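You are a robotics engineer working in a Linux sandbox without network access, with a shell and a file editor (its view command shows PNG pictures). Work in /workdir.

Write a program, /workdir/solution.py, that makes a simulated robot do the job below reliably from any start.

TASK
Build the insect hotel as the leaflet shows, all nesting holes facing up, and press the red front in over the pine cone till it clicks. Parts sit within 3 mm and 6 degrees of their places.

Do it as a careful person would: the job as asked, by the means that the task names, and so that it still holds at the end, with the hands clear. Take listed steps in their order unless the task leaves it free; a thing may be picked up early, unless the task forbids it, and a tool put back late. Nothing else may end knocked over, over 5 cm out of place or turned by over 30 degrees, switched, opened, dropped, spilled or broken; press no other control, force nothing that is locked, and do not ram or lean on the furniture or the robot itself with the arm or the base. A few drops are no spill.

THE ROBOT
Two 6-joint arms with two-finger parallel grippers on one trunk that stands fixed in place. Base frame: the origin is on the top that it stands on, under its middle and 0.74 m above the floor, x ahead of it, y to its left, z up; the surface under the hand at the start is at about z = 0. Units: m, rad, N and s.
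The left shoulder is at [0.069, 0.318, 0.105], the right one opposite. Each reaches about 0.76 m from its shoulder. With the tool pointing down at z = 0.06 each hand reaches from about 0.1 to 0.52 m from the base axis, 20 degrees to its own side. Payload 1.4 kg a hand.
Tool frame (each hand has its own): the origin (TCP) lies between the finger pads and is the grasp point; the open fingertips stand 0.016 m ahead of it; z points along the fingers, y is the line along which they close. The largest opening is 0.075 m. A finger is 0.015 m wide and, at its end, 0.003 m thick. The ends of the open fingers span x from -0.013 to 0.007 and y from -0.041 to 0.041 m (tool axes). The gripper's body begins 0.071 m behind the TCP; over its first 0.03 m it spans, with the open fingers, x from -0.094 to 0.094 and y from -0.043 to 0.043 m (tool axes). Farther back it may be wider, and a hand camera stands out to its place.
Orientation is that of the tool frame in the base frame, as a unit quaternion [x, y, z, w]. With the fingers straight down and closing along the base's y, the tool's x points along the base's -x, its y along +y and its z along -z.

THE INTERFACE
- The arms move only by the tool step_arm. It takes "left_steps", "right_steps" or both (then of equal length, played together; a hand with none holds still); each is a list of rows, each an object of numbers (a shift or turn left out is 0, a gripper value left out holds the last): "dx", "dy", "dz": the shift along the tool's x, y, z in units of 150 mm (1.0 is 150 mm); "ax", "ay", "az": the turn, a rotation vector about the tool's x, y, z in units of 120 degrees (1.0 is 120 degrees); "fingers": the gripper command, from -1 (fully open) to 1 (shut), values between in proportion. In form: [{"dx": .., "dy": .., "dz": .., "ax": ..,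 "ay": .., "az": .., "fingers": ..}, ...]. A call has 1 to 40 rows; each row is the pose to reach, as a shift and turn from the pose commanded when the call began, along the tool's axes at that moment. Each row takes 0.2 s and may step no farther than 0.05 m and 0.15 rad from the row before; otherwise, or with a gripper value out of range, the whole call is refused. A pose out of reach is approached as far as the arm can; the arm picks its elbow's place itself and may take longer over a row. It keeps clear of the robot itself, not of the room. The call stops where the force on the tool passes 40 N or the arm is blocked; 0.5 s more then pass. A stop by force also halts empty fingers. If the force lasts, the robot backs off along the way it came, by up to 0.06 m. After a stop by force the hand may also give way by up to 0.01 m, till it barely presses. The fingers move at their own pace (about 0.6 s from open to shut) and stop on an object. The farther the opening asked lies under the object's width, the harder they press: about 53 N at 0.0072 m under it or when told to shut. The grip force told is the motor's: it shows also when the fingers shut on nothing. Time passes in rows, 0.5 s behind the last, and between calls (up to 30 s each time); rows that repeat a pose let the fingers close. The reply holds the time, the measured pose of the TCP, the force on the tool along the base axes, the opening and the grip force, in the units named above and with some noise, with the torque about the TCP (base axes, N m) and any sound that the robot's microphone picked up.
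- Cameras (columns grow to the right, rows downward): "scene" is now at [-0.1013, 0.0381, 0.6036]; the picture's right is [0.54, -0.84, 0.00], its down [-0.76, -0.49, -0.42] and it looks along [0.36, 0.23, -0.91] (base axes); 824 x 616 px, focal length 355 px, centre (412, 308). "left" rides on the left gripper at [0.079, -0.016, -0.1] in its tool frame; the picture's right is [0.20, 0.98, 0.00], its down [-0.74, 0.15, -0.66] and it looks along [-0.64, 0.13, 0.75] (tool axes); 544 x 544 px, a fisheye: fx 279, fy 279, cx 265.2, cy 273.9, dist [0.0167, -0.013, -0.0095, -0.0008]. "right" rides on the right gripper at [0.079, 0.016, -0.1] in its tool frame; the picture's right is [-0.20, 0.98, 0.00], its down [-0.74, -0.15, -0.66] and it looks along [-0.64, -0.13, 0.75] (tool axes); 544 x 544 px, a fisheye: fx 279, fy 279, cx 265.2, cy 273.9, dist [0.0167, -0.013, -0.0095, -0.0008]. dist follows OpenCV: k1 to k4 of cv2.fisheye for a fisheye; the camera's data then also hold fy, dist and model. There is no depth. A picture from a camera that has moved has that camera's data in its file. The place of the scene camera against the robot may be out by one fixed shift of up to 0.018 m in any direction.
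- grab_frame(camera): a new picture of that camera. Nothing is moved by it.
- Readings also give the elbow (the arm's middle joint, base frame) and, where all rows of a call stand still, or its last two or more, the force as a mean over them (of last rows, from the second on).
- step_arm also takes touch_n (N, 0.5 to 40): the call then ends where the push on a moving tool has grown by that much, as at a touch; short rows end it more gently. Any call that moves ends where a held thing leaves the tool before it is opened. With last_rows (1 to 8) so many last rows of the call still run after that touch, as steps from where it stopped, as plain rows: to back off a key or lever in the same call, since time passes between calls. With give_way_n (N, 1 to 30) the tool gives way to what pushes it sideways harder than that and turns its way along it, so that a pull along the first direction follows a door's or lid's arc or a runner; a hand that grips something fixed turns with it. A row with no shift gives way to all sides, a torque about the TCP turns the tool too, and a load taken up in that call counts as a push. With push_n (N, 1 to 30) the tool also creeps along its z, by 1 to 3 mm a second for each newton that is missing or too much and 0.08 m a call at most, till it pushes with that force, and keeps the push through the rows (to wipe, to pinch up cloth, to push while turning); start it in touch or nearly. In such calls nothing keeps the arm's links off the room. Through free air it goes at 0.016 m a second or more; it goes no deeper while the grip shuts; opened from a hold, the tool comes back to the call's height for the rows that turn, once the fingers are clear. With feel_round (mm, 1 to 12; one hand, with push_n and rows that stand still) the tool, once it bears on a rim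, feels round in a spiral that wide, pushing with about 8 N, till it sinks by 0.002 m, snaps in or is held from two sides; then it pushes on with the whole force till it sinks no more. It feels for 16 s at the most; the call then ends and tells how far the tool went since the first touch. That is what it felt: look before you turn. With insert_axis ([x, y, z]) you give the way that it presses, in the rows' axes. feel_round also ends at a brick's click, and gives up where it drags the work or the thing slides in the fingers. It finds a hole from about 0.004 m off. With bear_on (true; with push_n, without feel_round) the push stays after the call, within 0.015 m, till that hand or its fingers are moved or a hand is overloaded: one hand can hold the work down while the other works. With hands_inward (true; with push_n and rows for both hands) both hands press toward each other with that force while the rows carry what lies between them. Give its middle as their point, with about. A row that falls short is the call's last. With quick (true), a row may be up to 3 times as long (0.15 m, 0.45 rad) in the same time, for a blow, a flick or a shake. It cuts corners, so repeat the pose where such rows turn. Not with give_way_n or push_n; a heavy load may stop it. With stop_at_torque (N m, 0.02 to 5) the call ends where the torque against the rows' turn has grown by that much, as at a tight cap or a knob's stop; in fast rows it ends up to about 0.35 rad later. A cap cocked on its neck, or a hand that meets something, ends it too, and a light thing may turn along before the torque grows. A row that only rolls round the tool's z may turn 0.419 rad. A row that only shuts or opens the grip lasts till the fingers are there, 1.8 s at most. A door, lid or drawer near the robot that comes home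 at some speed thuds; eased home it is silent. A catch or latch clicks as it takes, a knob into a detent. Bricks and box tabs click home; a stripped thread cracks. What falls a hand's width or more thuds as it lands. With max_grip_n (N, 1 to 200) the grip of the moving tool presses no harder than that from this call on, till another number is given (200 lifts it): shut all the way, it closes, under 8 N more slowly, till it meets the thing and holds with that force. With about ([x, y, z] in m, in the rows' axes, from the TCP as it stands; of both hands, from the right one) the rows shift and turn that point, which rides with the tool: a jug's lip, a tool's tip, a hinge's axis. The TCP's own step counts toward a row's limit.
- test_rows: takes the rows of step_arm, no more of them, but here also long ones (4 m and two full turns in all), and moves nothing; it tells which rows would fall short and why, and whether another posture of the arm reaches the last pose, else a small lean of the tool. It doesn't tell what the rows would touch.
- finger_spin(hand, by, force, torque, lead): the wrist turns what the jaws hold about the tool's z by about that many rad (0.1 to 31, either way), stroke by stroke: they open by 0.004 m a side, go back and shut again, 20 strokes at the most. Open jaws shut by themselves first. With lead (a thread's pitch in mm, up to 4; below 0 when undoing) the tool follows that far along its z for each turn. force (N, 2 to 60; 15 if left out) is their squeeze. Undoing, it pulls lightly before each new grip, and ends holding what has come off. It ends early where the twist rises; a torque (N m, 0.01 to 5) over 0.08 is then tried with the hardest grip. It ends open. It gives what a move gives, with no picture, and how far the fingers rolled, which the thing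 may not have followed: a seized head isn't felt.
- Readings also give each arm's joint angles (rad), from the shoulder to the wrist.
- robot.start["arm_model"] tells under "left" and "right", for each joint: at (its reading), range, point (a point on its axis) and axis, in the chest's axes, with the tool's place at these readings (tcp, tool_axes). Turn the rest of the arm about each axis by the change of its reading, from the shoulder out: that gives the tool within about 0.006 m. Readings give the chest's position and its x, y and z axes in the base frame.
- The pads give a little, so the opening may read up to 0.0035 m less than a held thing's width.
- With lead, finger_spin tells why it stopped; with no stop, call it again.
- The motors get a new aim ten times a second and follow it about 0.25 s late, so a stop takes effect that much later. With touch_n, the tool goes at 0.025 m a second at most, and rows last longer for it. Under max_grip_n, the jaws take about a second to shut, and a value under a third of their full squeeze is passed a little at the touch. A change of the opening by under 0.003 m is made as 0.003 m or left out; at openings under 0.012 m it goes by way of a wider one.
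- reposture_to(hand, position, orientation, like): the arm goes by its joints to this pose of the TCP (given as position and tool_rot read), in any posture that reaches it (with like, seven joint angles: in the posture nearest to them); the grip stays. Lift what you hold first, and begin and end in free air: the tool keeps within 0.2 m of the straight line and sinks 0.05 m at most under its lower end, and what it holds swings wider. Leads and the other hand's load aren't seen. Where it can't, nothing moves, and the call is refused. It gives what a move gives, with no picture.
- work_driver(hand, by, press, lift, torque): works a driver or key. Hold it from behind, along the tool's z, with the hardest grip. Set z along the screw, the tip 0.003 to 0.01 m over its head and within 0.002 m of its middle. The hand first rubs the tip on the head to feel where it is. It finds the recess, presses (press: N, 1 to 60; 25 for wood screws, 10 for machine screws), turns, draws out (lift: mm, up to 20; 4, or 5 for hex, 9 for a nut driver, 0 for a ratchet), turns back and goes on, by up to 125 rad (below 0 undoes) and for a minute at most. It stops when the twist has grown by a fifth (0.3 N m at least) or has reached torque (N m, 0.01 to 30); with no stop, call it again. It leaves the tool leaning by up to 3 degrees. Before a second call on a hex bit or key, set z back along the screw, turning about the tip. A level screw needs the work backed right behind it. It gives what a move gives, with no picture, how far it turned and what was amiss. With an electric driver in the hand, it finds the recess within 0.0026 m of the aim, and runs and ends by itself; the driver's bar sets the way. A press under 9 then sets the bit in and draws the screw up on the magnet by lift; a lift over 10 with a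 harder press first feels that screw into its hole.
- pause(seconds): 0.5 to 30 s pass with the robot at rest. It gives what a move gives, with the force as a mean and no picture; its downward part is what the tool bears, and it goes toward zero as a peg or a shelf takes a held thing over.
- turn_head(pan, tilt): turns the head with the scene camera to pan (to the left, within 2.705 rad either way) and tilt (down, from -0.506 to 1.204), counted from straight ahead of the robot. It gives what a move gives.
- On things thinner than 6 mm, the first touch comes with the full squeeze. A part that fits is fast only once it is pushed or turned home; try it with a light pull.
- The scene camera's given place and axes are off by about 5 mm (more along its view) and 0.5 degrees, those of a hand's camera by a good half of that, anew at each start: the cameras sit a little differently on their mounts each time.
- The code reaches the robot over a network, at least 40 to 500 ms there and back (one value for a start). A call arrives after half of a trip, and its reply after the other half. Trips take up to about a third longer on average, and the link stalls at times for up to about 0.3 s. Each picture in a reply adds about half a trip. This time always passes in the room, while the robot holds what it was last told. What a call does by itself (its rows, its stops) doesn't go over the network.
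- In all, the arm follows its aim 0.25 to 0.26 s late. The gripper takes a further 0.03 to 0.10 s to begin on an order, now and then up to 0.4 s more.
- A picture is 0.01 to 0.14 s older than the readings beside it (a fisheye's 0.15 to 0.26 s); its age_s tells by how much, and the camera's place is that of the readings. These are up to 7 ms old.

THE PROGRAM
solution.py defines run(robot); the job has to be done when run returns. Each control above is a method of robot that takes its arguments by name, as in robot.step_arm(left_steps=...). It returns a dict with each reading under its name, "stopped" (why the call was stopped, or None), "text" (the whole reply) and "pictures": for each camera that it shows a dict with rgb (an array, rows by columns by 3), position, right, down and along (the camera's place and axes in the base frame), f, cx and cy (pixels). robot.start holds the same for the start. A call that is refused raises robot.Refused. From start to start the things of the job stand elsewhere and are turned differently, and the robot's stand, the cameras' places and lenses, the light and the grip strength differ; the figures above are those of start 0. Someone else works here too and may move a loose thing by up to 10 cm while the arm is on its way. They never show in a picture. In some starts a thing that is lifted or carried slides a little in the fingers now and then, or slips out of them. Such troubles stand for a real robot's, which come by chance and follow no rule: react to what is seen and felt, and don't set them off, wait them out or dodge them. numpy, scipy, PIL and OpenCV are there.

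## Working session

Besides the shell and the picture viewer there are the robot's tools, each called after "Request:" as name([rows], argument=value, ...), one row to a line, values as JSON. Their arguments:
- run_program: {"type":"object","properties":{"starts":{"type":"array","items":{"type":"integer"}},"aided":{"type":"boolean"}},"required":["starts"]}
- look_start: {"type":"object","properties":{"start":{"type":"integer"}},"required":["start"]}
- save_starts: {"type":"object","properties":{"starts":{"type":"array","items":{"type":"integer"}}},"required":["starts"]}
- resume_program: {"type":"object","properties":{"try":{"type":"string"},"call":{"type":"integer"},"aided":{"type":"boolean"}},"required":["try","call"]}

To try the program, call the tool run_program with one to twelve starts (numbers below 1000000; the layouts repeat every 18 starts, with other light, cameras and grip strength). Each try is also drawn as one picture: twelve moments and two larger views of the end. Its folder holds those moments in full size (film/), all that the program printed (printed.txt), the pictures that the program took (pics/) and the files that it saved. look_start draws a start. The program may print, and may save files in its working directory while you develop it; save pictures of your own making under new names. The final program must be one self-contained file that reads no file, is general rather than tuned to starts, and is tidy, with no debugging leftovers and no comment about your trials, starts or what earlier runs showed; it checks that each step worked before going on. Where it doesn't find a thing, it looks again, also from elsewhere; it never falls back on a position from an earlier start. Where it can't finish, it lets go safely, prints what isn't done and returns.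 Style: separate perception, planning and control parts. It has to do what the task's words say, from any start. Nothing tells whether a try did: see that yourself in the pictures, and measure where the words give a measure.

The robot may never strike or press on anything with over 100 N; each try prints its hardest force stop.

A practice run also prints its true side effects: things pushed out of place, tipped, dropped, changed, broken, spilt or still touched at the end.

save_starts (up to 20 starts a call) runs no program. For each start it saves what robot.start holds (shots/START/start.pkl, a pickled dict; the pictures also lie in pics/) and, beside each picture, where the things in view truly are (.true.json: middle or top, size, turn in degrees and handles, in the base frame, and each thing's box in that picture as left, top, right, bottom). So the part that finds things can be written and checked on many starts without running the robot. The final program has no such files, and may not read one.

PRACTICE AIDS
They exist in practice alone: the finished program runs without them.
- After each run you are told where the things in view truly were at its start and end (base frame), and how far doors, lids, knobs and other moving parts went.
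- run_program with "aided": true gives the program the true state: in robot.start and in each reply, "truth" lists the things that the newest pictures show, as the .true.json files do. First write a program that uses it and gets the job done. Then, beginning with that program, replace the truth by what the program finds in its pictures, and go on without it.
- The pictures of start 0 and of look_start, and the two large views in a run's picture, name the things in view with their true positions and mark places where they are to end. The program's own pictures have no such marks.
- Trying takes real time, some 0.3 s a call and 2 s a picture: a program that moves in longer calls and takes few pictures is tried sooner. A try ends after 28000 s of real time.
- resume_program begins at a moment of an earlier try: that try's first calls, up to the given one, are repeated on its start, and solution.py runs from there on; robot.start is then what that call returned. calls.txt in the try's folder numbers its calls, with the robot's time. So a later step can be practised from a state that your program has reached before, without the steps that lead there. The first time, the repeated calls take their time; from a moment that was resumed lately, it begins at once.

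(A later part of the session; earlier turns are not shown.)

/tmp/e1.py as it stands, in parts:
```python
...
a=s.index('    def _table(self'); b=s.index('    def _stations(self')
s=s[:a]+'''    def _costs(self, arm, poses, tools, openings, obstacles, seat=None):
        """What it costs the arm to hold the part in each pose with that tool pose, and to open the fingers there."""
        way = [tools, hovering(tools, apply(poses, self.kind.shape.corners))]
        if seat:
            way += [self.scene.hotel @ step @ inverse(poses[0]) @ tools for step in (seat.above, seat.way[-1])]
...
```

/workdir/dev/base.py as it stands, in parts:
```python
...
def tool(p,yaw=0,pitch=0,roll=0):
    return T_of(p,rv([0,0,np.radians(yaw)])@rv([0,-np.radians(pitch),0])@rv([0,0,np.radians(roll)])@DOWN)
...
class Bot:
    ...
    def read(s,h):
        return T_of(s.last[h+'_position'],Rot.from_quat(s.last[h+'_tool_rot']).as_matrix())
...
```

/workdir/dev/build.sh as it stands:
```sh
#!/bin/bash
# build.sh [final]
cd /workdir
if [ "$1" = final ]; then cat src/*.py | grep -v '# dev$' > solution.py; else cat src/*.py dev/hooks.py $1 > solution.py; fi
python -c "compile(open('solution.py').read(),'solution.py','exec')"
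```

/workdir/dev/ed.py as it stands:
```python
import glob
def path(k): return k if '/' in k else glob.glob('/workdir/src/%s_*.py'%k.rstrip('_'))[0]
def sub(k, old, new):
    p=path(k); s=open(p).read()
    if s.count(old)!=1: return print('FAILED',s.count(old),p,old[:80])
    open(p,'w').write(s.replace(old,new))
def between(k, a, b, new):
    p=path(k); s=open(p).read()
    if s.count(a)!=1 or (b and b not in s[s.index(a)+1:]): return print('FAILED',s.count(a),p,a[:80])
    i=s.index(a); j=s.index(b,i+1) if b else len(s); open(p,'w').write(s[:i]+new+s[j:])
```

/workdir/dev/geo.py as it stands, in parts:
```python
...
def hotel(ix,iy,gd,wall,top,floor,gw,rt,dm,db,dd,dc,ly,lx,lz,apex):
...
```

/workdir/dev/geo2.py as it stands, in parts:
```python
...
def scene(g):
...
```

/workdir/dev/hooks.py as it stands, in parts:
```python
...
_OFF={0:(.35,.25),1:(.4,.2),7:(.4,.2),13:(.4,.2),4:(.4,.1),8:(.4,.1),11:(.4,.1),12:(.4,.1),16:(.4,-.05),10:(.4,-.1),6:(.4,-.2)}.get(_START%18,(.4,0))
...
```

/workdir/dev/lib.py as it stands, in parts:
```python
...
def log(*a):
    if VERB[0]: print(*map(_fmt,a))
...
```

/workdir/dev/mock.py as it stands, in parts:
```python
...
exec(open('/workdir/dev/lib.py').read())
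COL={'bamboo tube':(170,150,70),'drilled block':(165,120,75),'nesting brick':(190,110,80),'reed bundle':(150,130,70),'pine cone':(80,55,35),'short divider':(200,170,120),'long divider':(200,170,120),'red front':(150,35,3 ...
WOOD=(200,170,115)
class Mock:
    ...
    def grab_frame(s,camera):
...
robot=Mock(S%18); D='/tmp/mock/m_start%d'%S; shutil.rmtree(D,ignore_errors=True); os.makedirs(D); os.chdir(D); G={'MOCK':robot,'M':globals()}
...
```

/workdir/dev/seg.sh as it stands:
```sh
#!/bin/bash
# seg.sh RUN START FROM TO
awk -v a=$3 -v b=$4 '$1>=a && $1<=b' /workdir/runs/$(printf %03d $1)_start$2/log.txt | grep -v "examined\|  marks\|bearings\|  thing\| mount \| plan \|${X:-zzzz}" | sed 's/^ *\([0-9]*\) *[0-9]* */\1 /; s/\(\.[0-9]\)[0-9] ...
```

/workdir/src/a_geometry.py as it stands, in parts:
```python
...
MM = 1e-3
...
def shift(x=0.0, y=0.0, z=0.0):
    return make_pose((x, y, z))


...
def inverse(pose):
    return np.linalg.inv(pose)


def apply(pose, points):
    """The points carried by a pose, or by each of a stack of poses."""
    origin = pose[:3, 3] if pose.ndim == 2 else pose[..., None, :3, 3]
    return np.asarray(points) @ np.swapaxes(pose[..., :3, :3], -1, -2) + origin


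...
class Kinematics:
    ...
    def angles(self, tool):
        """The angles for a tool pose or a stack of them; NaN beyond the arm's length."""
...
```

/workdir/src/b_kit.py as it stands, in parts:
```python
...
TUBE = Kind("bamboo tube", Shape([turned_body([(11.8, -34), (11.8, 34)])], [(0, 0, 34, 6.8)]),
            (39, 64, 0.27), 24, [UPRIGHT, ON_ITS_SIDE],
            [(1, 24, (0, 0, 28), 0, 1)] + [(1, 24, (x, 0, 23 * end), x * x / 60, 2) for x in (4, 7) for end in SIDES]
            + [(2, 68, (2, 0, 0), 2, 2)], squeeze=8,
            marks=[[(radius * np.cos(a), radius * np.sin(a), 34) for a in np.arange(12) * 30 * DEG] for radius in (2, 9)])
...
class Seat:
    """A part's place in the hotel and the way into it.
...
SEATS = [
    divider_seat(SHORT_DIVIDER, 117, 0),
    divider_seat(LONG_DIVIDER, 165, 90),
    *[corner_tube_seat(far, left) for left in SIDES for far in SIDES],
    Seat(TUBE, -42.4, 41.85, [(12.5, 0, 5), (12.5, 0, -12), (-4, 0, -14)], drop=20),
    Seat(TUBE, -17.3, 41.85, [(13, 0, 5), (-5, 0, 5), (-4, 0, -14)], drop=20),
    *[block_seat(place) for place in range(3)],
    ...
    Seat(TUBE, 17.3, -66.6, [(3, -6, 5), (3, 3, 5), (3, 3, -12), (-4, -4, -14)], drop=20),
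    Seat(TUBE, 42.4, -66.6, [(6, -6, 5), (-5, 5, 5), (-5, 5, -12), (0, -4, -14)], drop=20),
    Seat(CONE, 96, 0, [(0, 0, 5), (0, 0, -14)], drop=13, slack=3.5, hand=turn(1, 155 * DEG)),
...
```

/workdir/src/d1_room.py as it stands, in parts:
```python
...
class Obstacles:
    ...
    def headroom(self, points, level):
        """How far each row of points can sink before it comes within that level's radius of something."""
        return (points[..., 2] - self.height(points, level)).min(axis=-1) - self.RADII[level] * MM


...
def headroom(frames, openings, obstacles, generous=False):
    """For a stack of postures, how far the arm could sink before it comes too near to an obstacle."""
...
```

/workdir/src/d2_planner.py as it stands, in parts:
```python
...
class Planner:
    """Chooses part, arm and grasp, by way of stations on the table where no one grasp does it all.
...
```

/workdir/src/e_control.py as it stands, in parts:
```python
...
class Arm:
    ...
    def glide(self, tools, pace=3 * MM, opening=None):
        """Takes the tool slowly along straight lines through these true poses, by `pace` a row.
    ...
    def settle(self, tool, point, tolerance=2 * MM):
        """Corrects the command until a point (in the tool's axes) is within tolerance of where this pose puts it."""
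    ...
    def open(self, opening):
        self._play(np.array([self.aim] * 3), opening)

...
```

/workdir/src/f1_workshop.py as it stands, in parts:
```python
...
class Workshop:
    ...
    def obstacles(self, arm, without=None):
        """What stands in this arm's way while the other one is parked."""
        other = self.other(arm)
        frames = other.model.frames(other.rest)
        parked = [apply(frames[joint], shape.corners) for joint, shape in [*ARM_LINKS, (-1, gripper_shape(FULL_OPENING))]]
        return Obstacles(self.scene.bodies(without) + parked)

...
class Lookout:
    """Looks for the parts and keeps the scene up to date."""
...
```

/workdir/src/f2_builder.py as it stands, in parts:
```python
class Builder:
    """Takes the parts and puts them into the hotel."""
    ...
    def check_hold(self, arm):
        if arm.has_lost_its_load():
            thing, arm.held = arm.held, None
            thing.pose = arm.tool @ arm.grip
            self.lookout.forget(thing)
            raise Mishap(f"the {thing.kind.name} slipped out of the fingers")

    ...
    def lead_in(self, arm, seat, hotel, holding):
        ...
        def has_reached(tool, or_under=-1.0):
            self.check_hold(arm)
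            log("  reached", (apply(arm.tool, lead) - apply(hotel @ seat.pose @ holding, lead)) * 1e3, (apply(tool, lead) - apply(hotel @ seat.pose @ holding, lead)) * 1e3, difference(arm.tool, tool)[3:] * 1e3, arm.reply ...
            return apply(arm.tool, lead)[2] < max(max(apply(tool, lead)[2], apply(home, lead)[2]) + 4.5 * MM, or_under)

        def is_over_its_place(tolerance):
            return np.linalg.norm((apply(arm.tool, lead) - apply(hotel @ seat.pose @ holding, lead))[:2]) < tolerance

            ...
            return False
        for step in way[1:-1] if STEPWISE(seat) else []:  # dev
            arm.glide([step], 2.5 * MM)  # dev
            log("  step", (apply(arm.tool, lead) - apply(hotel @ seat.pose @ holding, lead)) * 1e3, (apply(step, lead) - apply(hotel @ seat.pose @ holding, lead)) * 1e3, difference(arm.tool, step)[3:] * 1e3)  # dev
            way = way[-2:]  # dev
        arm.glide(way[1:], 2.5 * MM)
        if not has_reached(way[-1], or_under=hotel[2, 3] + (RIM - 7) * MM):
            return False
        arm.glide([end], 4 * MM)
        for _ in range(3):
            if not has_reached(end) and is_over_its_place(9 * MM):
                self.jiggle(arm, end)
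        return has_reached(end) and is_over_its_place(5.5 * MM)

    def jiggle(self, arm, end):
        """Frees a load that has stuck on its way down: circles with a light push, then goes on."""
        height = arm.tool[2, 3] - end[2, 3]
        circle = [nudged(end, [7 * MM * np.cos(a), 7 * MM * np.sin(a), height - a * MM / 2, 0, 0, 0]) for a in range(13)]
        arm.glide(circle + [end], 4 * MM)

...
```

View /workdir/start0/pics/000_scene.png

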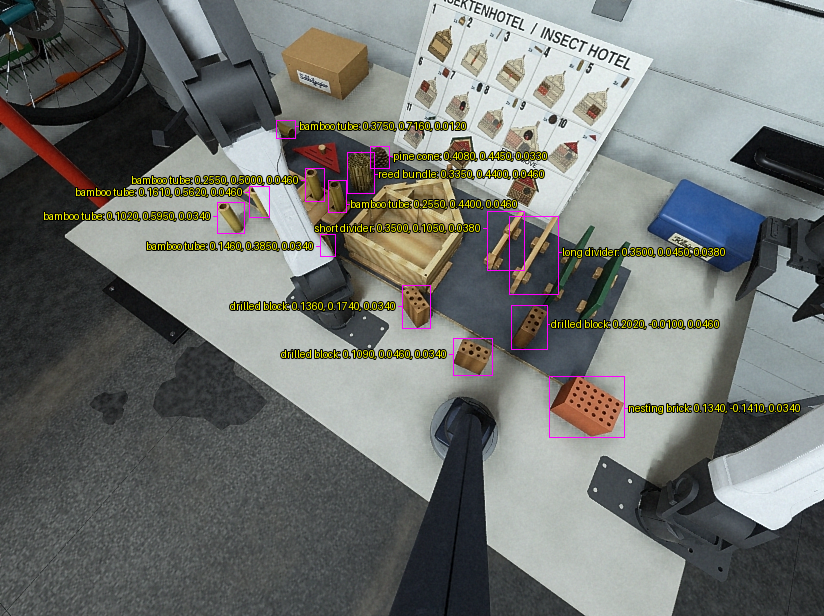

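```bash
cd /workdir
python - <<'EOF'
exec(open('/workdir/dev/ed.py').read())
sub('b','Seat(TUBE, 42.4, -66.6, [(6, -6, 5), (-5, 5, 5), (-5, 5, -12), (0, -4, -14)], drop=20),','Seat(TUBE, 42.4, -66.6, [(6, -6, 5), (5, 6, 5), (-5, 4, 5), (-5, 3, -12), (-4, -4, -13), (3, -4, -14)], drop=20),')
sub('b','[(13, 0, 5), (-5, 0, 5), (-4, 0, -14)]','[(13, 0, 5), (-5, 0, 5), (-4, 0, -12), (3, 0, -14)]')
sub('f2','''        arm.glide([end], 4 * MM)
        for _ in range(3):
            if not has_reached(end) and is_over_its_place(9 * MM):
                self.jiggle(arm, end)
        return has_reached(end) and is_over_its_place(5.5 * MM)
''','''        arm.glide([end], 4 * MM)
        falls_from = apply(home, lead)[2] + seat.drop + 8 * MM if seat.kind is TUBE else -1.0
        for _ in range(3):
            if not has_reached(end, or_under=falls_from) and is_over_its_place(9 * MM):
                self.jiggle(arm, end)
        return has_reached(end, or_under=falls_from) and is_over_its_place(5.5 * MM)
''')
EOF
cat > dev/x6.py <<'EOF'

PICK={s:[0,1,8,11,12,13,14] for s in range(1000)}
_OLD=Seat(TUBE, 42.4, -66.6, [(6, -6, 5), (-5, 5, 5), (-5, 5, -12), (0, -4, -14)], drop=20)
def _cell(tag,shop,arm):
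    T=shop.robot.grab_frame(camera=arm.hand).get('truth') or []
    H=shift(_OFF[0]-.105,_OFF[1]+.02); ref=[t for t in T if t['name']=='short divider']; o=np.array(ref[0]['centre'])*[1,1,0] if ref else H[:3,3]; out=[]
    for s in SEATS[12:15]:
        c=[t for t in T if t['name']==s.kind.name]
        if not c: out.append('-'); continue
        b=min(c,key=lambda t:np.linalg.norm(np.array(t['centre'])-o-s.pose[:3,3])); d=(np.array(b['centre'])-o-s.pose[:3,3])*1e3
        out.append('%5.1f %5.1f %5.1f t%-4s'%(*d,b['tilt']) if abs(d).max()<90 else '-')
    log('CELL',tag.ljust(10),' | '.join(out),'' if ref else 'noref')
_lead=Builder.lead_in
def _lead_in(self,arm,seat,hotel,holding):
    k=SEATS.index(seat)
    if k==14 and not _S.get('did'):
        _S['did']=1; lead=(inverse(holding)@seat.lead)[:3,3]
        frames = arm.model.frames(np.nan_to_num(arm.model.angles(self.scene.hotel @ seat.pose @ holding))[None])
        room = headroom(frames, arm.opening + 2 * MM + Planner.RELEASE, self.shop.obstacles(arm, arm.held))[0]
        _cell('begin',self.shop,arm)
        for name,s in (('new',seat),('old',_OLD),('new',seat)):
            way=hotel@s.way@holding; end=shift(z=np.clip(-room,-2*MM,s.drop))@hotel@s.home@holding
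            arm.glide(way[:1],4*MM); arm.settle(way[0],lead); _cell(name+'0',self.shop,arm)
            for i,w in enumerate([*way[1:],end]):
                arm.glide([w],2.5*MM); self.check_hold(arm); _cell(name+str(i+1),self.shop,arm)
            arm.glide([shift(z=65*MM)@hotel@s.home@holding,hotel@s.above@holding],4*MM); _cell(name+' out',self.shop,arm)
    ok=_lead(self,arm,seat,hotel,holding)
    if k>=12: _cell('in%d'%k,self.shop,arm)
    return ok
Builder.lead_in=_lead_in
_cs=Builder.check_seat
def _check(self,thing,views):
    if SEATS.index(thing.seat)>=12: _cell('free%d'%SEATS.index(thing.seat),self.shop,min(self.shop.arms,key=lambda a:np.linalg.norm(a.tool[:3,3]-thing.position)))
    return _cs(self,thing,views)
Builder.check_seat=_check
Lookout.misplaced_parts=lambda self:[]
EOF
bash dev/build.sh dev/x6.py; timeout 500 python dev/mock.py 3 dev/x6.py 2>&1 | tail -3; grep CELL /tmp/mock/m_start3/log.txt | tail -3
```

```text
mock 3 calls 238 cpu 58 bad [(2, 108), (3, 117), (4, 91), (5, 103), (6, 124), (7, 115), (9, 27), (10, 51), (12, 3), (15, 185), (16, 305), (17, 346), (18, 235)] mishaps 0 hits 0
 229   54 CELL new out    - | - | - noref
 233   54 CELL in14       - | - | - noref
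 237   55 CELL free14     - | - | - noref
```

Request:
run_program(starts=[102,103,104,105,106,107,108,109], aided=true)

```text
start 102: the program ran to its end; ended at 818 s after 325 calls; force stops 0; side effects: none; picture: runs/031_start102/film.png
truly, at the start (base frame, m): short divider middle [0.4, -0.045, 0.038], turned 0.0 degrees; long divider middle [0.4, -0.105, 0.038], turned 0.0 degrees; bamboo tube middle [0.153, 0.438, 0.034], turned 31.0 degrees; bamboo tube middle [0.273, 0.572, 0.012], turned 179.0 degrees; bamboo tube middle [0.174, 0.153, 0.034], turned 171.0 degrees; bamboo tube middle [0.197, 0.04, 0.034], turned 42.0 degrees; bamboo tube middle [0.336, 0.507, 0.046], turned 7.0 degrees; bamboo tube middle [0.433, 0.564, 0.012], turned 0.0 degrees; bamboo tube middle [0.341, 0.365, 0.046], turned 38.0 degrees; bamboo tube middle [0.305, 0.29, 0.046], turned -100.0 degrees; drilled block middle [0.177, -0.079, 0.039], turned 111.0 degrees; drilled block middle [0.153, 0.085, 0.034], turned -179.0 degrees; drilled block middle [0.279, -0.054, 0.046], turned 166.0 degrees; nesting brick middle [0.146, -0.257, 0.025], turned 79.0 degrees; reed bundle middle [0.385, 0.29, 0.046], turned -90.0 degrees; pine cone middle [0.454, 0.256, 0.033], turned -126.0 degrees
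truly, at the end (base frame, m): short divider middle [0.295, 0.121, 0.046], turned 1.0 degrees; long divider middle [0.295, 0.12, 0.046], turned 91.0 degrees; bamboo tube middle [0.312, 0.054, 0.054], turned 164.0 degrees; bamboo tube middle [0.339, 0.054, 0.054], turned 27.0 degrees; bamboo tube middle [0.336, 0.507, 0.046], turned 7.0 degrees; bamboo tube middle [0.433, 0.564, 0.012], turned 0.0 degrees; bamboo tube middle [0.341, 0.365, 0.046], turned 38.0 degrees; bamboo tube middle [0.305, 0.29, 0.046], turned -100.0 degrees; drilled block middle [0.177, -0.079, 0.039], turned 111.0 degrees; drilled block middle [0.265, 0.054, 0.054], turned -89.0 degrees; drilled block middle [0.279, -0.054, 0.046], turned 166.0 degrees; nesting brick middle [0.324, 0.163, 0.054], turned 91.0 degrees; reed bundle middle [0.324, 0.093, 0.054], turned 43.0 degrees; pine cone middle [0.454, 0.256, 0.033], turned -126.0 degrees; roof board middle [0.4, -0.174, 0.052], turned 0.0 degrees; roof board middle [0.4, -0.239, 0.052], turned 0.0 degrees

start 103: the program ran to its end; ended at 580 s after 257 calls; force stops 0; side effects: none; picture: runs/031_start103/film.png
truly, at the start (base frame, m): short divider middle [0.4, 0.055, 0.038], turned 0.0 degrees; long divider middle [0.4, -0.005, 0.038], turned 0.0 degrees; bamboo tube middle [0.168, 0.614, 0.034], turned 31.0 degrees; bamboo tube middle [0.177, 0.527, 0.034], turned 51.0 degrees; bamboo tube middle [0.173, 0.425, 0.034], turned 93.0 degrees; bamboo tube middle [0.187, 0.182, 0.034], turned 163.0 degrees; bamboo tube middle [0.35, 0.52, 0.046], turned -119.0 degrees; bamboo tube middle [0.486, 0.493, 0.046], turned -33.0 degrees; bamboo tube middle [0.305, 0.45, 0.046], turned -150.0 degrees; bamboo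 tube middle [0.305, 0.39, 0.046], turned -100.0 degrees; drilled block middle [0.156, -0.055, 0.034], turned -44.0 degrees; drilled block middle [0.181, 0.031, 0.034], turned 52.0 degrees; drilled block middle [0.247, 0.051, 0.046], turned -134.0 degrees; nesting brick middle [0.272, -0.168, 0.046], turned -167.0 degrees; reed bundle middle [0.389, 0.406, 0.046], turned -154.0 degrees; pine cone middle [0.458, 0.395, 0.033], turned -90.0 degrees
truly, at the end (base frame, m): short divider middle [0.294, 0.221, 0.046], turned 0.0 degrees; long divider middle [0.294, 0.221, 0.046], turned -90.0 degrees; bamboo tube middle [0.173, 0.425, 0.034], turned 93.0 degrees; bamboo tube middle [0.336, 0.155, 0.054], turned 119.0 degrees; bamboo tube middle [0.31, 0.155, 0.054], turned 52.0 degrees; bamboo tube middle [0.486, 0.493, 0.046], turned -33.0 degrees; bamboo tube middle [0.305, 0.45, 0.046], turned -150.0 degrees; bamboo tube middle [0.305, 0.39, 0.046], turned -100.0 degrees; drilled block middle [0.156, -0.055, 0.034], turned -44.0 degrees; drilled block middle [0.264, 0.155, 0.054], turned 90.0 degrees; drilled block middle [0.256, 0.045, 0.046], turned -139.0 degrees; nesting brick middle [0.324, 0.263, 0.054], turned 90.0 degrees; reed bundle middle [0.322, 0.192, 0.054], turned 157.0 degrees; pine cone middle [0.458, 0.395, 0.033], turned -90.0 degrees; roof board middle [0.402, -0.078, 0.051], turned 0.0 degrees; roof board middle [0.4, -0.143, 0.051], turned 0.0 degrees

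start 104: the program ran to its end; ended at 544 s after 239 calls; force stops 0; side effects: none; picture: runs/031_start104/film.png
truly, at the start (base frame, m): short divider middle [0.4, -0.145, 0.038], turned 0.0 degrees; long divider middle [0.4, -0.205, 0.038], turned 0.0 degrees; bamboo tube middle [0.168, 0.341, 0.034], turned -52.0 degrees; bamboo tube middle [0.217, 0.408, 0.046], turned 146.0 degrees; bamboo tube middle [0.179, 0.031, 0.034], turned -179.0 degrees; bamboo tube middle [0.186, 0.189, 0.034], turned -173.0 degrees; bamboo tube middle [0.305, 0.37, 0.046], turned 110.0 degrees; bamboo tube middle [0.292, 0.459, 0.012], turned 2.0 degrees; bamboo tube middle [0.354, 0.271, 0.046], turned 11.0 degrees; bamboo tube middle [0.305, 0.19, 0.046], turned -100.0 degrees; drilled block middle [0.283, -0.253, 0.046], turned -176.0 degrees; drilled block middle [0.16, 0.112, 0.034], turned -136.0 degrees; drilled block middle [0.177, -0.131, 0.034], turned -48.0 degrees; nesting brick middle [0.261, -0.354, 0.046], turned -174.0 degrees; reed bundle middle [0.385, 0.19, 0.046], turned -90.0 degrees; pine cone middle [0.448, 0.189, 0.033], turned 158.0 degrees
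truly, at the end (base frame, m): short divider middle [0.294, 0.02, 0.046], turned 0.0 degrees; long divider middle [0.294, 0.019, 0.046], turned 90.0 degrees; bamboo tube middle [0.168, 0.341, 0.034], turned -52.0 degrees; bamboo tube middle [0.217, 0.408, 0.046], turned 146.0 degrees; bamboo tube middle [0.311, -0.048, 0.054], turned -158.0 degrees; bamboo tube middle [0.186, 0.189, 0.034], turned -173.0 degrees; bamboo tube middle [0.336, -0.048, 0.054], turned 48.0 degrees; bamboo tube middle [0.292, 0.459, 0.012], turned 2.0 degrees; bamboo tube middle [0.354, 0.271, 0.046], turned 11.0 degrees; bamboo tube middle [0.305, 0.19, 0.046], turned -100.0 degrees; drilled block middle [0.264, -0.047, 0.054], turned 90.0 degrees; drilled block middle [0.16, 0.112, 0.034], turned -136.0 degrees; drilled block middle [0.177, -0.131, 0.034], turned -48.0 degrees; nesting brick middle [0.325, 0.062, 0.054], turned -90.0 degrees; reed bundle middle [0.323, -0.009, 0.054], turned -137.0 degrees; pine cone middle [0.448, 0.189, 0.033], turned 158.0 degrees

start 105: the program ran to its end; ended at 660 s after 281 calls; force stops 0; side effects: none; picture: runs/031_start105/film.png
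truly, at the start (base frame, m): short divider middle [0.4, -0.145, 0.038], turned 0.0 degrees; long divider middle [0.4, -0.205, 0.038], turned 0.0 degrees; bamboo tube middle [0.224, 0.41, 0.046], turned 102.0 degrees; bamboo tube middle [0.174, 0.315, 0.012], turned -83.0 degrees; bamboo tube middle [0.151, 0.213, 0.034], turned 89.0 degrees; bamboo tube middle [0.185, 0.142, 0.034], turned 49.0 degrees; bamboo tube middle [0.305, 0.37, 0.046], turned 110.0 degrees; bamboo tube middle [0.305, 0.31, 0.046], turned 160.0 degrees; bamboo tube middle [0.305, 0.25, 0.046], turned -150.0 degrees; bamboo tube middle [0.305, 0.19, 0.046], turned -100.0 degrees; drilled block middle [0.179, -0.215, 0.039], turned 53.0 degrees; drilled block middle [0.165, -0.075, 0.034], turned -128.0 degrees; drilled block middle [0.271, -0.196, 0.046], turned -145.0 degrees; nesting brick middle [0.173, -0.283, 0.034], turned -89.0 degrees; reed bundle middle [0.385, 0.19, 0.046], turned -90.0 degrees; pine cone middle [0.458, 0.195, 0.033], turned -90.0 degrees
truly, at the end (base frame, m): short divider middle [0.295, 0.019, 0.046], turned -1.0 degrees; long divider middle [0.294, 0.019, 0.046], turned 89.0 degrees; bamboo tube middle [0.224, 0.41, 0.046], turned 101.0 degrees; bamboo tube middle [0.174, 0.315, 0.012], turned -83.0 degrees; bamboo tube middle [0.151, 0.213, 0.034], turned 89.0 degrees; bamboo tube middle [0.311, -0.048, 0.054], turned 77.0 degrees; bamboo tube middle [0.305, 0.37, 0.046], turned 110.0 degrees; bamboo tube middle [0.305, 0.31, 0.046], turned 160.0 degrees; bamboo tube middle [0.305, 0.25, 0.046], turned -150.0 degrees; bamboo tube middle [0.336, -0.048, 0.054], turned -163.0 degrees; drilled block middle [0.159, -0.244, 0.012], turned -36.0 degrees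; drilled block middle [0.165, -0.075, 0.034], turned -128.0 degrees; drilled block middle [0.264, -0.047, 0.054], turned -90.0 degrees; nesting brick middle [0.324, 0.061, 0.054], turned -91.0 degrees; reed bundle middle [0.323, -0.009, 0.054], turned 175.0 degrees; pine cone middle [0.458, 0.195, 0.033], turned -90.0 degrees

start 106: the program ran to its end; ended at 662 s after 280 calls; force stops 0; side effects: none; picture: runs/031_start106/film.png
truly, at the start (base frame, m): short divider middle [0.4, -0.195, 0.038], turned 0.0 degrees; long divider middle [0.4, -0.255, 0.038], turned 0.0 degrees; bamboo tube middle [0.191, 0.255, 0.034], turned -8.0 degrees; bamboo tube middle [0.194, 0.311, 0.034], turned 28.0 degrees; bamboo tube middle [0.186, 0.048, 0.034], turned 33.0 degrees; bamboo tube middle [0.16, 0.151, 0.012], turned -77.0 degrees; bamboo tube middle [0.331, 0.414, 0.012], turned 4.0 degrees; bamboo tube middle [0.305, 0.26, 0.046], turned 160.0 degrees; bamboo tube middle [0.35, 0.198, 0.046], turned 31.0 degrees; bamboo tube middle [0.305, 0.14, 0.046], turned -100.0 degrees; drilled block middle [0.171, -0.232, 0.034], turned -154.0 degrees; drilled block middle [0.158, -0.173, 0.012], turned 111.0 degrees; drilled block middle [0.252, -0.31, 0.046], turned -90.0 degrees; nesting brick middle [0.271, -0.443, 0.044], turned 117.0 degrees; reed bundle middle [0.383, 0.119, 0.046], turned 79.0 degrees; pine cone middle [0.461, 0.124, 0.033], turned 60.0 degrees
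truly, at the end (base frame, m): short divider middle [0.294, -0.03, 0.046], turned 0.0 degrees; long divider middle [0.294, -0.03, 0.046], turned 90.0 degrees; bamboo tube middle [0.191, 0.255, 0.034], turned -8.0 degrees; bamboo tube middle [0.194, 0.311, 0.034], turned 28.0 degrees; bamboo tube middle [0.311, -0.098, 0.054], turned -26.0 degrees; bamboo tube middle [0.16, 0.151, 0.012], turned -77.0 degrees; bamboo tube middle [0.331, 0.414, 0.012], turned 4.0 degrees; bamboo tube middle [0.305, 0.26, 0.046], turned 160.0 degrees; bamboo tube middle [0.35, 0.198, 0.046], turned 31.0 degrees; bamboo tube middle [0.336, -0.097, 0.054], turned -157.0 degrees; drilled block middle [0.264, -0.097, 0.054], turned -90.0 degrees; drilled block middle [0.158, -0.173, 0.012], turned 111.0 degrees; drilled block middle [0.251, -0.311, 0.046], turned -90.0 degrees; nesting brick middle [0.324, 0.012, 0.054], turned -90.0 degrees; reed bundle middle [0.322, -0.059, 0.054], turned 96.0 degrees; pine cone middle [0.461, 0.124, 0.033], turned 60.0 degrees

start 107: the program ran to its end; ended at 675 s after 255 calls; force stops 0; side effects: none; picture: runs/031_start107/film.png
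truly, at the start (base frame, m): short divider middle [0.4, -0.145, 0.038], turned 0.0 degrees; long divider middle [0.4, -0.205, 0.038], turned 0.0 degrees; bamboo tube middle [0.217, 0.414, 0.046], turned 28.0 degrees; bamboo tube middle [0.149, 0.038, 0.034], turned -76.0 degrees; bamboo tube middle [0.152, 0.304, 0.034], turned 122.0 degrees; bamboo tube middle [0.305, 0.37, 0.046], turned 110.0 degrees; bamboo tube middle [0.353, 0.309, 0.046], turned -16.0 degrees; bamboo tube middle [0.305, 0.25, 0.046], turned -150.0 degrees; bamboo tube middle [0.48, 0.252, 0.046], turned -99.0 degrees; drilled block middle [0.151, -0.212, 0.034], turned 22.0 degrees; drilled block middle [0.157, -0.066, 0.034], turned 158.0 degrees; drilled block middle [0.282, -0.147, 0.046], turned 96.0 degrees; nesting brick middle [0.227, -0.304, 0.046], turned -22.0 degrees; reed bundle middle [0.385, 0.19, 0.046], turned -90.0 degrees; pine cone middle [0.465, 0.168, 0.033], turned -97.0 degrees; roof board middle [0.4, -0.274, 0.052], turned 0.0 degrees
truly, at the end (base frame, m): short divider middle [0.294, 0.019, 0.046], turned 0.0 degrees; long divider middle [0.294, 0.019, 0.046], turned 90.0 degrees; bamboo tube middle [0.217, 0.414, 0.046], turned 28.0 degrees; bamboo tube middle [0.148, 0.375, 0.034], turned 70.0 degrees; bamboo tube middle [0.312, -0.048, 0.054], turned 165.0 degrees; bamboo tube middle [0.152, 0.304, 0.034], turned 122.0 degrees; bamboo tube middle [0.305, 0.37, 0.046], turned 110.0 degrees; bamboo tube middle [0.353, 0.309, 0.046], turned -16.0 degrees; bamboo tube middle [0.305, 0.25, 0.046], turned -150.0 degrees; bamboo tube middle [0.336, -0.048, 0.054], turned -113.0 degrees; drilled block middle [0.151, -0.212, 0.034], turned 22.0 degrees; drilled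 block middle [0.157, -0.066, 0.034], turned 158.0 degrees; drilled block middle [0.264, -0.047, 0.054], turned 90.0 degrees; nesting brick middle [0.323, 0.061, 0.054], turned -90.0 degrees; reed bundle middle [0.322, -0.009, 0.054], turned -110.0 degrees; pine cone middle [0.465, 0.168, 0.033], turned -97.0 degrees

start 108: the program ran to its end; ended at 574 s after 246 calls; force stops 0; side effects: none; picture: runs/031_start108/film.png
truly, at the start (base frame, m): short divider middle [0.35, 0.105, 0.038], turned 0.0 degrees; long divider middle [0.35, 0.045, 0.038], turned 0.0 degrees; bamboo tube middle [0.161, 0.562, 0.046], turned -135.0 degrees; bamboo tube middle [0.102, 0.595, 0.034], turned -171.0 degrees; bamboo tube middle [0.122, 0.463, 0.034], turned 95.0 degrees; bamboo tube middle [0.146, 0.385, 0.034], turned -48.0 degrees; bamboo tube middle [0.3, 0.649, 0.046], turned -177.0 degrees; bamboo tube middle [0.375, 0.716, 0.012], turned 179.0 degrees; bamboo tube middle [0.255, 0.5, 0.046], turned -150.0 degrees; bamboo tube middle [0.255, 0.44, 0.046], turned -100.0 degrees; drilled block middle [0.136, 0.174, 0.034], turned 155.0 degrees; drilled block middle [0.109, 0.046, 0.034], turned 7.0 degrees; drilled block middle [0.202, -0.01, 0.046], turned -90.0 degrees; nesting brick middle [0.134, -0.141, 0.034], turned 88.0 degrees; reed bundle middle [0.335, 0.44, 0.046], turned -90.0 degrees; pine cone middle [0.408, 0.445, 0.033], turned -90.0 degrees
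truly, at the end (base frame, m): short divider middle [0.244, 0.269, 0.046], turned 0.0 degrees; long divider middle [0.244, 0.269, 0.046], turned -90.0 degrees; bamboo tube middle [0.26, 0.202, 0.054], turned 10.0 degrees; bamboo tube middle [0.146, 0.385, 0.034], turned -48.0 degrees; bamboo tube middle [0.255, 0.5, 0.046], turned -150.0 degrees; bamboo tube middle [0.287, 0.202, 0.054], turned -125.0 degrees; drilled block middle [0.136, 0.174, 0.034], turned 155.0 degrees; drilled block middle [0.109, 0.046, 0.034], turned 7.0 degrees; drilled block middle [0.214, 0.203, 0.054], turned -89.0 degrees; nesting brick middle [0.274, 0.311, 0.054], turned -90.0 degrees; reed bundle middle [0.272, 0.24, 0.054], turned -148.0 degrees; pine cone middle [0.408, 0.445, 0.033], turned -90.0 degrees; roof board middle [0.35, -0.024, 0.052], turned 0.0 degrees; roof board middle [0.35, -0.089, 0.052], turned 0.0 degrees; gable front middle [0.366, 0.57, 0.024], turned -90.0 degrees; insect hotel case middle [0.296, 0.269, 0.052], turned -90.0 degrees

start 109: the program ran to its end; ended at 572 s after 242 calls; force stops 0; side effects: none; picture: runs/031_start109/film.png
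truly, at the start (base frame, m): short divider middle [0.4, 0.055, 0.038], turned 0.0 degrees; long divider middle [0.4, -0.005, 0.038], turned 0.0 degrees; bamboo tube middle [0.164, 0.567, 0.034], turned 38.0 degrees; bamboo tube middle [0.233, 0.613, 0.046], turned 91.0 degrees; bamboo tube middle [0.164, 0.478, 0.012], turned 90.0 degrees; bamboo tube middle [0.17, 0.422, 0.012], turned -88.0 degrees; bamboo tube middle [0.342, 0.611, 0.046], turned -37.0 degrees; bamboo tube middle [0.533, 0.525, 0.012], turned 90.0 degrees; bamboo tube middle [0.305, 0.45, 0.046], turned -150.0 degrees; bamboo tube middle [0.288, 0.082, 0.046], turned 119.0 degrees; drilled block middle [0.145, 0.121, 0.034], turned -174.0 degrees; drilled block middle [0.176, 0.2, 0.034], turned -41.0 degrees; drilled block middle [0.158, -0.019, 0.034], turned -170.0 degrees; nesting brick middle [0.244, -0.166, 0.046], turned 66.0 degrees; reed bundle middle [0.367, 0.363, 0.046], turned -137.0 degrees; pine cone middle [0.444, 0.356, 0.033], turned -112.0 degrees
truly, at the end (base frame, m): short divider middle [0.294, 0.22, 0.046], turned 0.0 degrees; long divider middle [0.294, 0.22, 0.046], turned -90.0 degrees; bamboo tube middle [0.17, 0.422, 0.012], turned -88.0 degrees; bamboo tube middle [0.311, 0.153, 0.054], turned 122.0 degrees; bamboo tube middle [0.533, 0.525, 0.012], turned 90.0 degrees; bamboo tube middle [0.305, 0.45, 0.046], turned -150.0 degrees; bamboo tube middle [0.337, 0.153, 0.054], turned 170.0 degrees; drilled block middle [0.264, 0.154, 0.054], turned -90.0 degrees; drilled block middle [0.176, 0.2, 0.034], turned -41.0 degrees; drilled block middle [0.158, -0.019, 0.034], turned -170.0 degrees; nesting brick middle [0.324, 0.262, 0.054], turned 90.0 degrees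; reed bundle middle [0.323, 0.192, 0.054], turned -21.0 degrees; pine cone middle [0.444, 0.356, 0.033], turned -112.0 degrees; roof board middle [0.401, -0.078, 0.051], turned 0.0 degrees; roof board middle [0.4, -0.139, 0.052], turned 0.0 degrees; gable front middle [0.416, 0.52, 0.024], turned -90.0 degrees
```

```bash
cd /workdir; python - <<'EOF'
import re,glob
for d in sorted(glob.glob('runs/031_*')):
    L=[l for l in open(d+'/log.txt') if 'CELL' in l]
    print(d[-3:],[l.strip() for l in open(d+'/log.txt') if 'MISHAP' in l][:4])
    row=[];rb=[]
    for l in L:
        tag=l.split('CELL')[1][:11].strip(); c=l.split('CELL')[1][11:].split('|')
        f=lambda s:('%s,%s'%tuple(s.split()[:2]) if len(s.split())>3 else '-')
        if tag.endswith('out') or not tag[:3] in('new','old') : row.append('%s[%s %s %s]'%(tag,f(c[0]),f(c[1]),f(c[2]) if tag in('in14','free14') else ''))
        elif tag.startswith('old'): row.append(c[1].split()[1] if len(c[1].split())>3 else '-')
    print('   ',' '.join(row))
EOF
```

```text
102 ['226  758 MISHAP the bamboo tube slipped out of the fingers']
    in12[0.2,0.4 - ] free12[0.2,0.4 - ] in13[1.2,0.4 -0.3,1.6 ] free13[1.2,0.4 -0.3,2.6 ] begin[1.2,0.4 -0.3,2.6 ] new out[-0.8,1.4 -0.3,-0.4 ] -0.4 0.6 -0.4 -0.4 -0.4 old out[-1.8,1.4 0.7,-0.4 ] new out[-0.8,1.4 -0.3,-0.4 ] in14[-0.8,1.4 -0.3,-0.4 0.6,-0.4] free14[-0.8,1.4 -0.3,-0.4 1.6,-0.4]
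103 []
    in12[0.2,0.4 - ] free12[1.2,-0.6 - ] in13[1.2,0.4 -0.3,1.6 ] free13[1.2,0.4 -0.3,2.6 ] begin[1.2,0.4 -0.3,2.6 ] new out[0.2,0.4 -1.3,0.6 ] 0.6 2.6 1.6 1.6 1.6 old out[0.2,1.4 -1.3,1.6 ] new out[-1.8,0.4 -1.3,1.6 ] in14[-1.8,0.4 -1.3,0.6 -0.4,0.6] free14[-1.8,0.4 -1.3,0.6 -0.4,0.6]
104 []
    in12[-0.8,0.4 - ] free12[-0.8,0.4 - ] in13[-0.8,0.4 -1.3,-1.4 ] free13[-0.8,0.4 -1.3,-1.4 ] begin[-0.8,0.4 -1.3,-1.4 ] new out[-0.8,0.4 -0.3,-1.4 ] -1.4 0.6 0.6 -0.4 -0.4 old out[-0.8,0.4 -0.3,-0.4 ] new out[-0.8,0.4 -0.3,-1.4 ] in14[-0.8,0.4 -0.3,-1.4 -0.4,-1.4] free14[-0.8,0.4 -0.3,-1.4 -0.4,-1.4]
105 ["120  491 MISHAP the fingers don't get round the nesting brick", "128  507 MISHAP the fingers don't get round the nesting brick", '130  517 MISHAP the right arm was stopped on its way']
    in12[0.2,-0.6 - ] free12[0.2,-1.6 - ] in13[0.2,-0.6 -1.3,-1.4 ] free13[0.2,-0.6 -1.3,-1.4 ] begin[0.2,-0.6 -1.3,-1.4 ] new out[-1.8,0.4 -1.3,-1.4 ] -1.4 -0.4 -1.4 -0.4 -0.4 old out[-1.8,1.4 2.7,-0.4 ] new out[-1.8,1.4 -1.3,-0.4 ] in14[-1.8,1.4 -1.3,-0.4 -1.4,-0.4] free14[-1.8,1.4 -1.3,-0.4 -1.4,-0.4]
106 ['115  464 MISHAP the drilled block has slid nearly out of the fingers', "162  574 MISHAP the fingers didn't close on the reed bundle"]
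    in12[-0.8,0.4 - ] free12[0.2,0.4 - ] in13[0.2,0.4 -0.3,-0.4 ] free13[0.2,0.4 -0.3,-0.4 ] begin[0.2,0.4 -0.3,-0.4 ] new out[-1.8,0.4 -1.3,-0.4 ] -0.4 0.6 -0.4 -0.4 -0.4 old out[-1.8,0.4 -0.3,-0.4 ] new out[-1.8,0.4 -1.3,-1.4 ] in14[-1.8,0.4 -0.3,-1.4 0.6,-1.4] free14[-1.8,0.4 -0.3,-1.4 -0.4,-0.4]
107 []
    in12[0.2,1.4 - ] free12[1.2,1.4 - ] in13[1.2,1.4 -1.3,-0.4 ] free13[1.2,1.4 -0.3,0.6 ] begin[1.2,1.4 -0.3,0.6 ] new out[-0.8,1.4 -0.3,-0.4 ] -0.4 1.6 0.6 0.6 -0.4 old out[-0.8,1.4 0.7,-0.4 ] new out[-1.8,1.4 0.7,-0.4 ] in14[-1.8,1.4 -0.3,-0.4 -1.4,-0.4] free14[-1.8,1.4 0.7,-0.4 -0.4,-0.4]
108 []
    in12[-0.8,1.4 - ] free12[-0.8,0.4 - ] in13[-0.8,1.4 -0.3,0.6 ] free13[-0.8,1.4 -0.3,0.6 ] begin[-0.8,1.4 -0.3,0.6 ] new out[-0.8,1.4 -0.3,-0.4 ] -0.4 1.6 0.6 -0.4 -0.4 old out[-0.8,1.4 -1.3,-0.4 ] new out[-1.8,0.4 -1.3,-0.4 ] in14[-1.8,0.4 -1.3,-0.4 0.6,-0.4] free14[-1.8,0.4 -1.3,-0.4 0.6,-0.4]
109 []
    in12[0.2,0.4 -23.3,-71.4 ] free12[-0.8,0.4 -23.3,-71.4 ] in13[0.2,0.4 -0.3,-0.4 ] free13[0.2,0.4 -0.3,0.6 ] begin[0.2,0.4 -0.3,0.6 ] new out[-0.8,1.4 -0.3,-1.4 ] -1.4 0.6 0.6 0.6 0.6 old out[-0.8,1.4 0.7,0.6 ] new out[-0.8,1.4 -0.3,-0.4 ] in14[-0.8,1.4 -0.3,-0.4 0.6,-0.4] free14[-0.8,1.4 -0.3,-0.4 0.6,-0.4]
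```

```bash
cd /workdir; W=200 dev/seg.sh 031 105 112 160; echo; W=200 dev/seg.sh 031 106 104 118;  W=200 dev/seg.sh 031 106 152 175
```

```text
awk: fatal: cannot open file `/workdir/runs/025_start105/log.txt' for reading: No such file or directory
awk: fatal: cannot open file `/workdir/runs/025_start106/log.txt' for reading: No such file or directory
awk: fatal: cannot open file `/workdir/runs/025_start106/log.txt' for reading: No such file or directory
```

```bash
cd /workdir; cat dev/seg.sh; cat > dev/seg.sh <<'EOF'
#!/bin/bash
# seg.sh RUN START FROM TO
awk -v a=$3 -v b=$4 '$1>=a && $1<=b' /workdir/runs/$1_start$2/log.txt | grep -vE "marks|bearings|^ *[0-9]+ +[0-9]+ *$|  thing |  holes" | uniq | cut -c1-${W:-170}
EOF
W=200 dev/seg.sh 031 105 112 150; echo; W=200 dev/seg.sh 031 106 104 116; echo;  W=200 dev/seg.sh 031 106 152 175
```

```text
#!/bin/bash
# seg.sh RUN START FROM TO
awk -v a=$3 -v b=$4 '$1>=a && $1<=b' /workdir/runs/$(printf %03d $1)_start$2/log.txt | grep -v "examined\|  marks\|bearings\|  thing\| mount \| plan \|${X:-zzzz}" | sed 's/^ *\([0-9]*\) *[0-9]* */\1 /; s/\(\.[0-9]\)[0-9]\( \|\]\)/\1\2/g; s/TRUE-believed/T/; s/ \[\]//' | cut -c1-${W:-140}
 114  484 hotel 0.796 573 [-0.4 -0.6 -0.0 3.6 -1.1 -9.8] 39
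 114  484 SEATED drilled block 0.769 [0.2 0.4 0.3 7.7 -1.1 6.1] TRUE-believed [-0.10 -0.13 -0.00] tilt 0 [] 39
 114  484 plan nesting brick 2.8 [0.28 0.50]
 114  484 LEG nesting brick right <166.9 -286.2 33.2 yaw0.9 lean-0.3,-0.2> grasp <166.8 -290.0 67.4 yaw-88.9 lean-0.0,20.2 DOWN> to None
 116  488 closely nesting brick <167.6 -285.1 35.4 yaw0.4 lean-0.6,0.2> 0.856 1 [0.7 1.1 2.2 -7.8 -4.4 -9.1] 40
 119  490   ! right 7 right hand out of reach, approached as far as the arm can: row 2 (row 2: the arm would meet the robot's body; short by 0.005 m and 0.0 rad)
 119  490 at grasp [0.3 -0.3 24.8] TRUE-believed [-0.69 -0.05 -1.37] tilt 0 []
 120  491 MISHAP the fingers don't get round the nesting brick
 120  494 plan nesting brick 5.52 [0.28 0.50]
 120  494 LEG nesting brick right <167.6 -285.1 35.4 yaw0.4 lean-0.6,0.2> grasp <167.2 -282.5 70.1 yaw90.3 lean0.7,-10.2 DOWN> to <163.6 12.9 34.0 yaw0.0 lean0.0,0.0>
 124  504 closely nesting brick <167.5 -286.9 34.9 yaw0.6 lean-0.7,-0.4> 0.915 1 [-0.0 -1.9 -0.5 10.1 -1.5 3.7] 42
 127  507   ! right 7 right hand out of reach, approached as far as the arm can: row 2 (row 2: the arm would meet the robot's body; short by 0.006 m and 0.0 rad)
 127  507 at grasp [0.7 -0.6 24.6] TRUE-believed [-0.64 1.83 -0.91] tilt 0 []
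 128  507 MISHAP the fingers don't get round the nesting brick
 128  511 plan nesting brick 7.46 [0.28 0.50]
 128  511 LEG nesting brick right <167.5 -286.9 34.9 yaw0.6 lean-0.7,-0.4> grasp <167.1 -274.7 58.2 yaw-89.1 lean0.4,20.4 DOWN> to None
 130  517   ! right 40 right hand out of reach, approached as far as the arm can: row 28 (row 28: the arm would meet the robot's body; short by 0.003 m and 0.14 rad)
 130  517 MISHAP the right arm was stopped on its way
 130  520 plan nesting brick 9.1 [0.28 0.50]
 130  520 LEG nesting brick left <167.5 -286.9 34.9 yaw0.6 lean-0.7,-0.4> grasp <167.1 -279.7 65.1 yaw89.5 lean0.9,-59.6 DOWN> to <148.6 12.9 34.0 yaw30.0 lean0.0,0.0>
 135  534 closely nesting brick <166.2 -286.0 29.3 yaw0.8 lean0.5,-0.5> 0.893 1 [-1.4 0.9 -5.6 2.0 20.6 3.3] 44
 138  537 at grasp [0.28 -0.04 0.62] TRUE-believed [0.7 0.9 4.7] tilt 0 ('[52.0 -1.0 52.0]', -91.0)
 139  540 shut 49 49 [-0.2 -0.0 0.4 -5.2 4.9 -0.5]
 141  549 in hand 0.835 78 [-1.6 0.7 -0.8 -8.1 -28.6 -3.3] 46
 141  549     TRUE-believed [-0.99 1.10 1.95] tilt 1 ('[52.0 -1.0 52.0]', -91.0)
 143  557 in hand 0.706 78 [-1.3 -0.1 -0.2 0.9 -37.5 -5.7] 47
 143  557     TRUE-believed [-1.17 2.42 -2.75] tilt 2 ('[52.0 -1.0 52.0]', -91.0)
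 146  563 put down [0.7 -6.7 3.8 -31.5 -10.0 -1.1]
 149  566 plan nesting brick 3.3 [0.28 0.50]
 149  566 LEG nesting brick left <148.6 12.9 34.0 yaw30.0 lean0.0,0.0> grasp <147.4 14.9 68.7 yaw120.0 lean5.0,-8.6 DOWN> to None

 106  450 at grasp [-1.02 -0.79 -0.71] TRUE-believed [-0.79 1.70 0.26] tilt 0 []
 107  453 shut 48.9 49 [-0.53 -0.89 -1.51 -1.32 0.67 -3.08]
 109  456 in hand 0.69 137 [2.2 -0.4 11.6 7.9 -10.7 0.4] 37
 109  456     TRUE-believed [-0.30 1.56 0.03] tilt 0 []
 112  461 put down [-0.93 0.13 0.48 3.01 -0.63 3.15]
 115  464 MISHAP the drilled block has slid nearly out of the fingers
 115  464 plan drilled block 0.425 [0.31 0.19]
 115  464 LEG drilled block right <174.0 -247.7 33.8 yaw116.3 lean-0.1,0.5> grasp <172.9 -245.3 69.5 yaw116.3 lean4.5,-9.4 DOWN> to None

 153  557 hotel 0.852 443 [-1.6 -0.5 -0.5 -1.3 0.3 -3.2] 47
 153  557 SEATED nesting brick 0.832 [-0.22 0.86 -0.61 -1.02 1.56 -1.93] TRUE-believed [0.60 0.79 -0.00] tilt 0 [] 47
 153  557 plan reed bundle 0.406 [0.34 0.26]
 153  557 LEG reed bundle left <385.7 102.8 45.9 yaw4.6 lean-0.1,-0.1> grasp <382.7 100.7 80.1 yaw-145.4 lean16.4,11.3 DOWN> to None
 156  565 closely reed bundle <386.5 103.6 46.2 yaw4.3 lean0.1,-0.3> 0.703 1 [0.7 0.8 0.3 3.5 3.9 -5.2] 48
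 159  569 at grasp [0.36 0.21 0.05] TRUE-believed [24.5 44.7 -0.2] tilt 0 []
 160  572 shut 0 47.5 [-0.1 0.2 -2.0 3.6 6.0 3.2]
 162  574 forget reed bundle <386.5 103.6 46.2 yaw4.3 lean0.1,-0.3>
 162  574 MISHAP the fingers didn't close on the reed bundle
 171  600   examined reed bundle <411.2 148.4 45.9 yaw20.2 lean-0.1,0.2> 0.676 0.91 1
 171  600 survey 4 missing []
 171  601 plan reed bundle 0.407 [0.34 0.26]
 171  601 LEG reed bundle left <411.2 148.4 45.9 yaw20.2 lean-0.1,0.2> grasp <409.9 151.9 80.1 yaw110.2 lean6.8,-18.9 DOWN> to None
 174  611 closely reed bundle <410.7 146.7 45.7 yaw19.5 lean0.4,0.6> 0.611 1 [-0.5 -1.7 -0.3 -7.1 7.6 -11.1] 54
```

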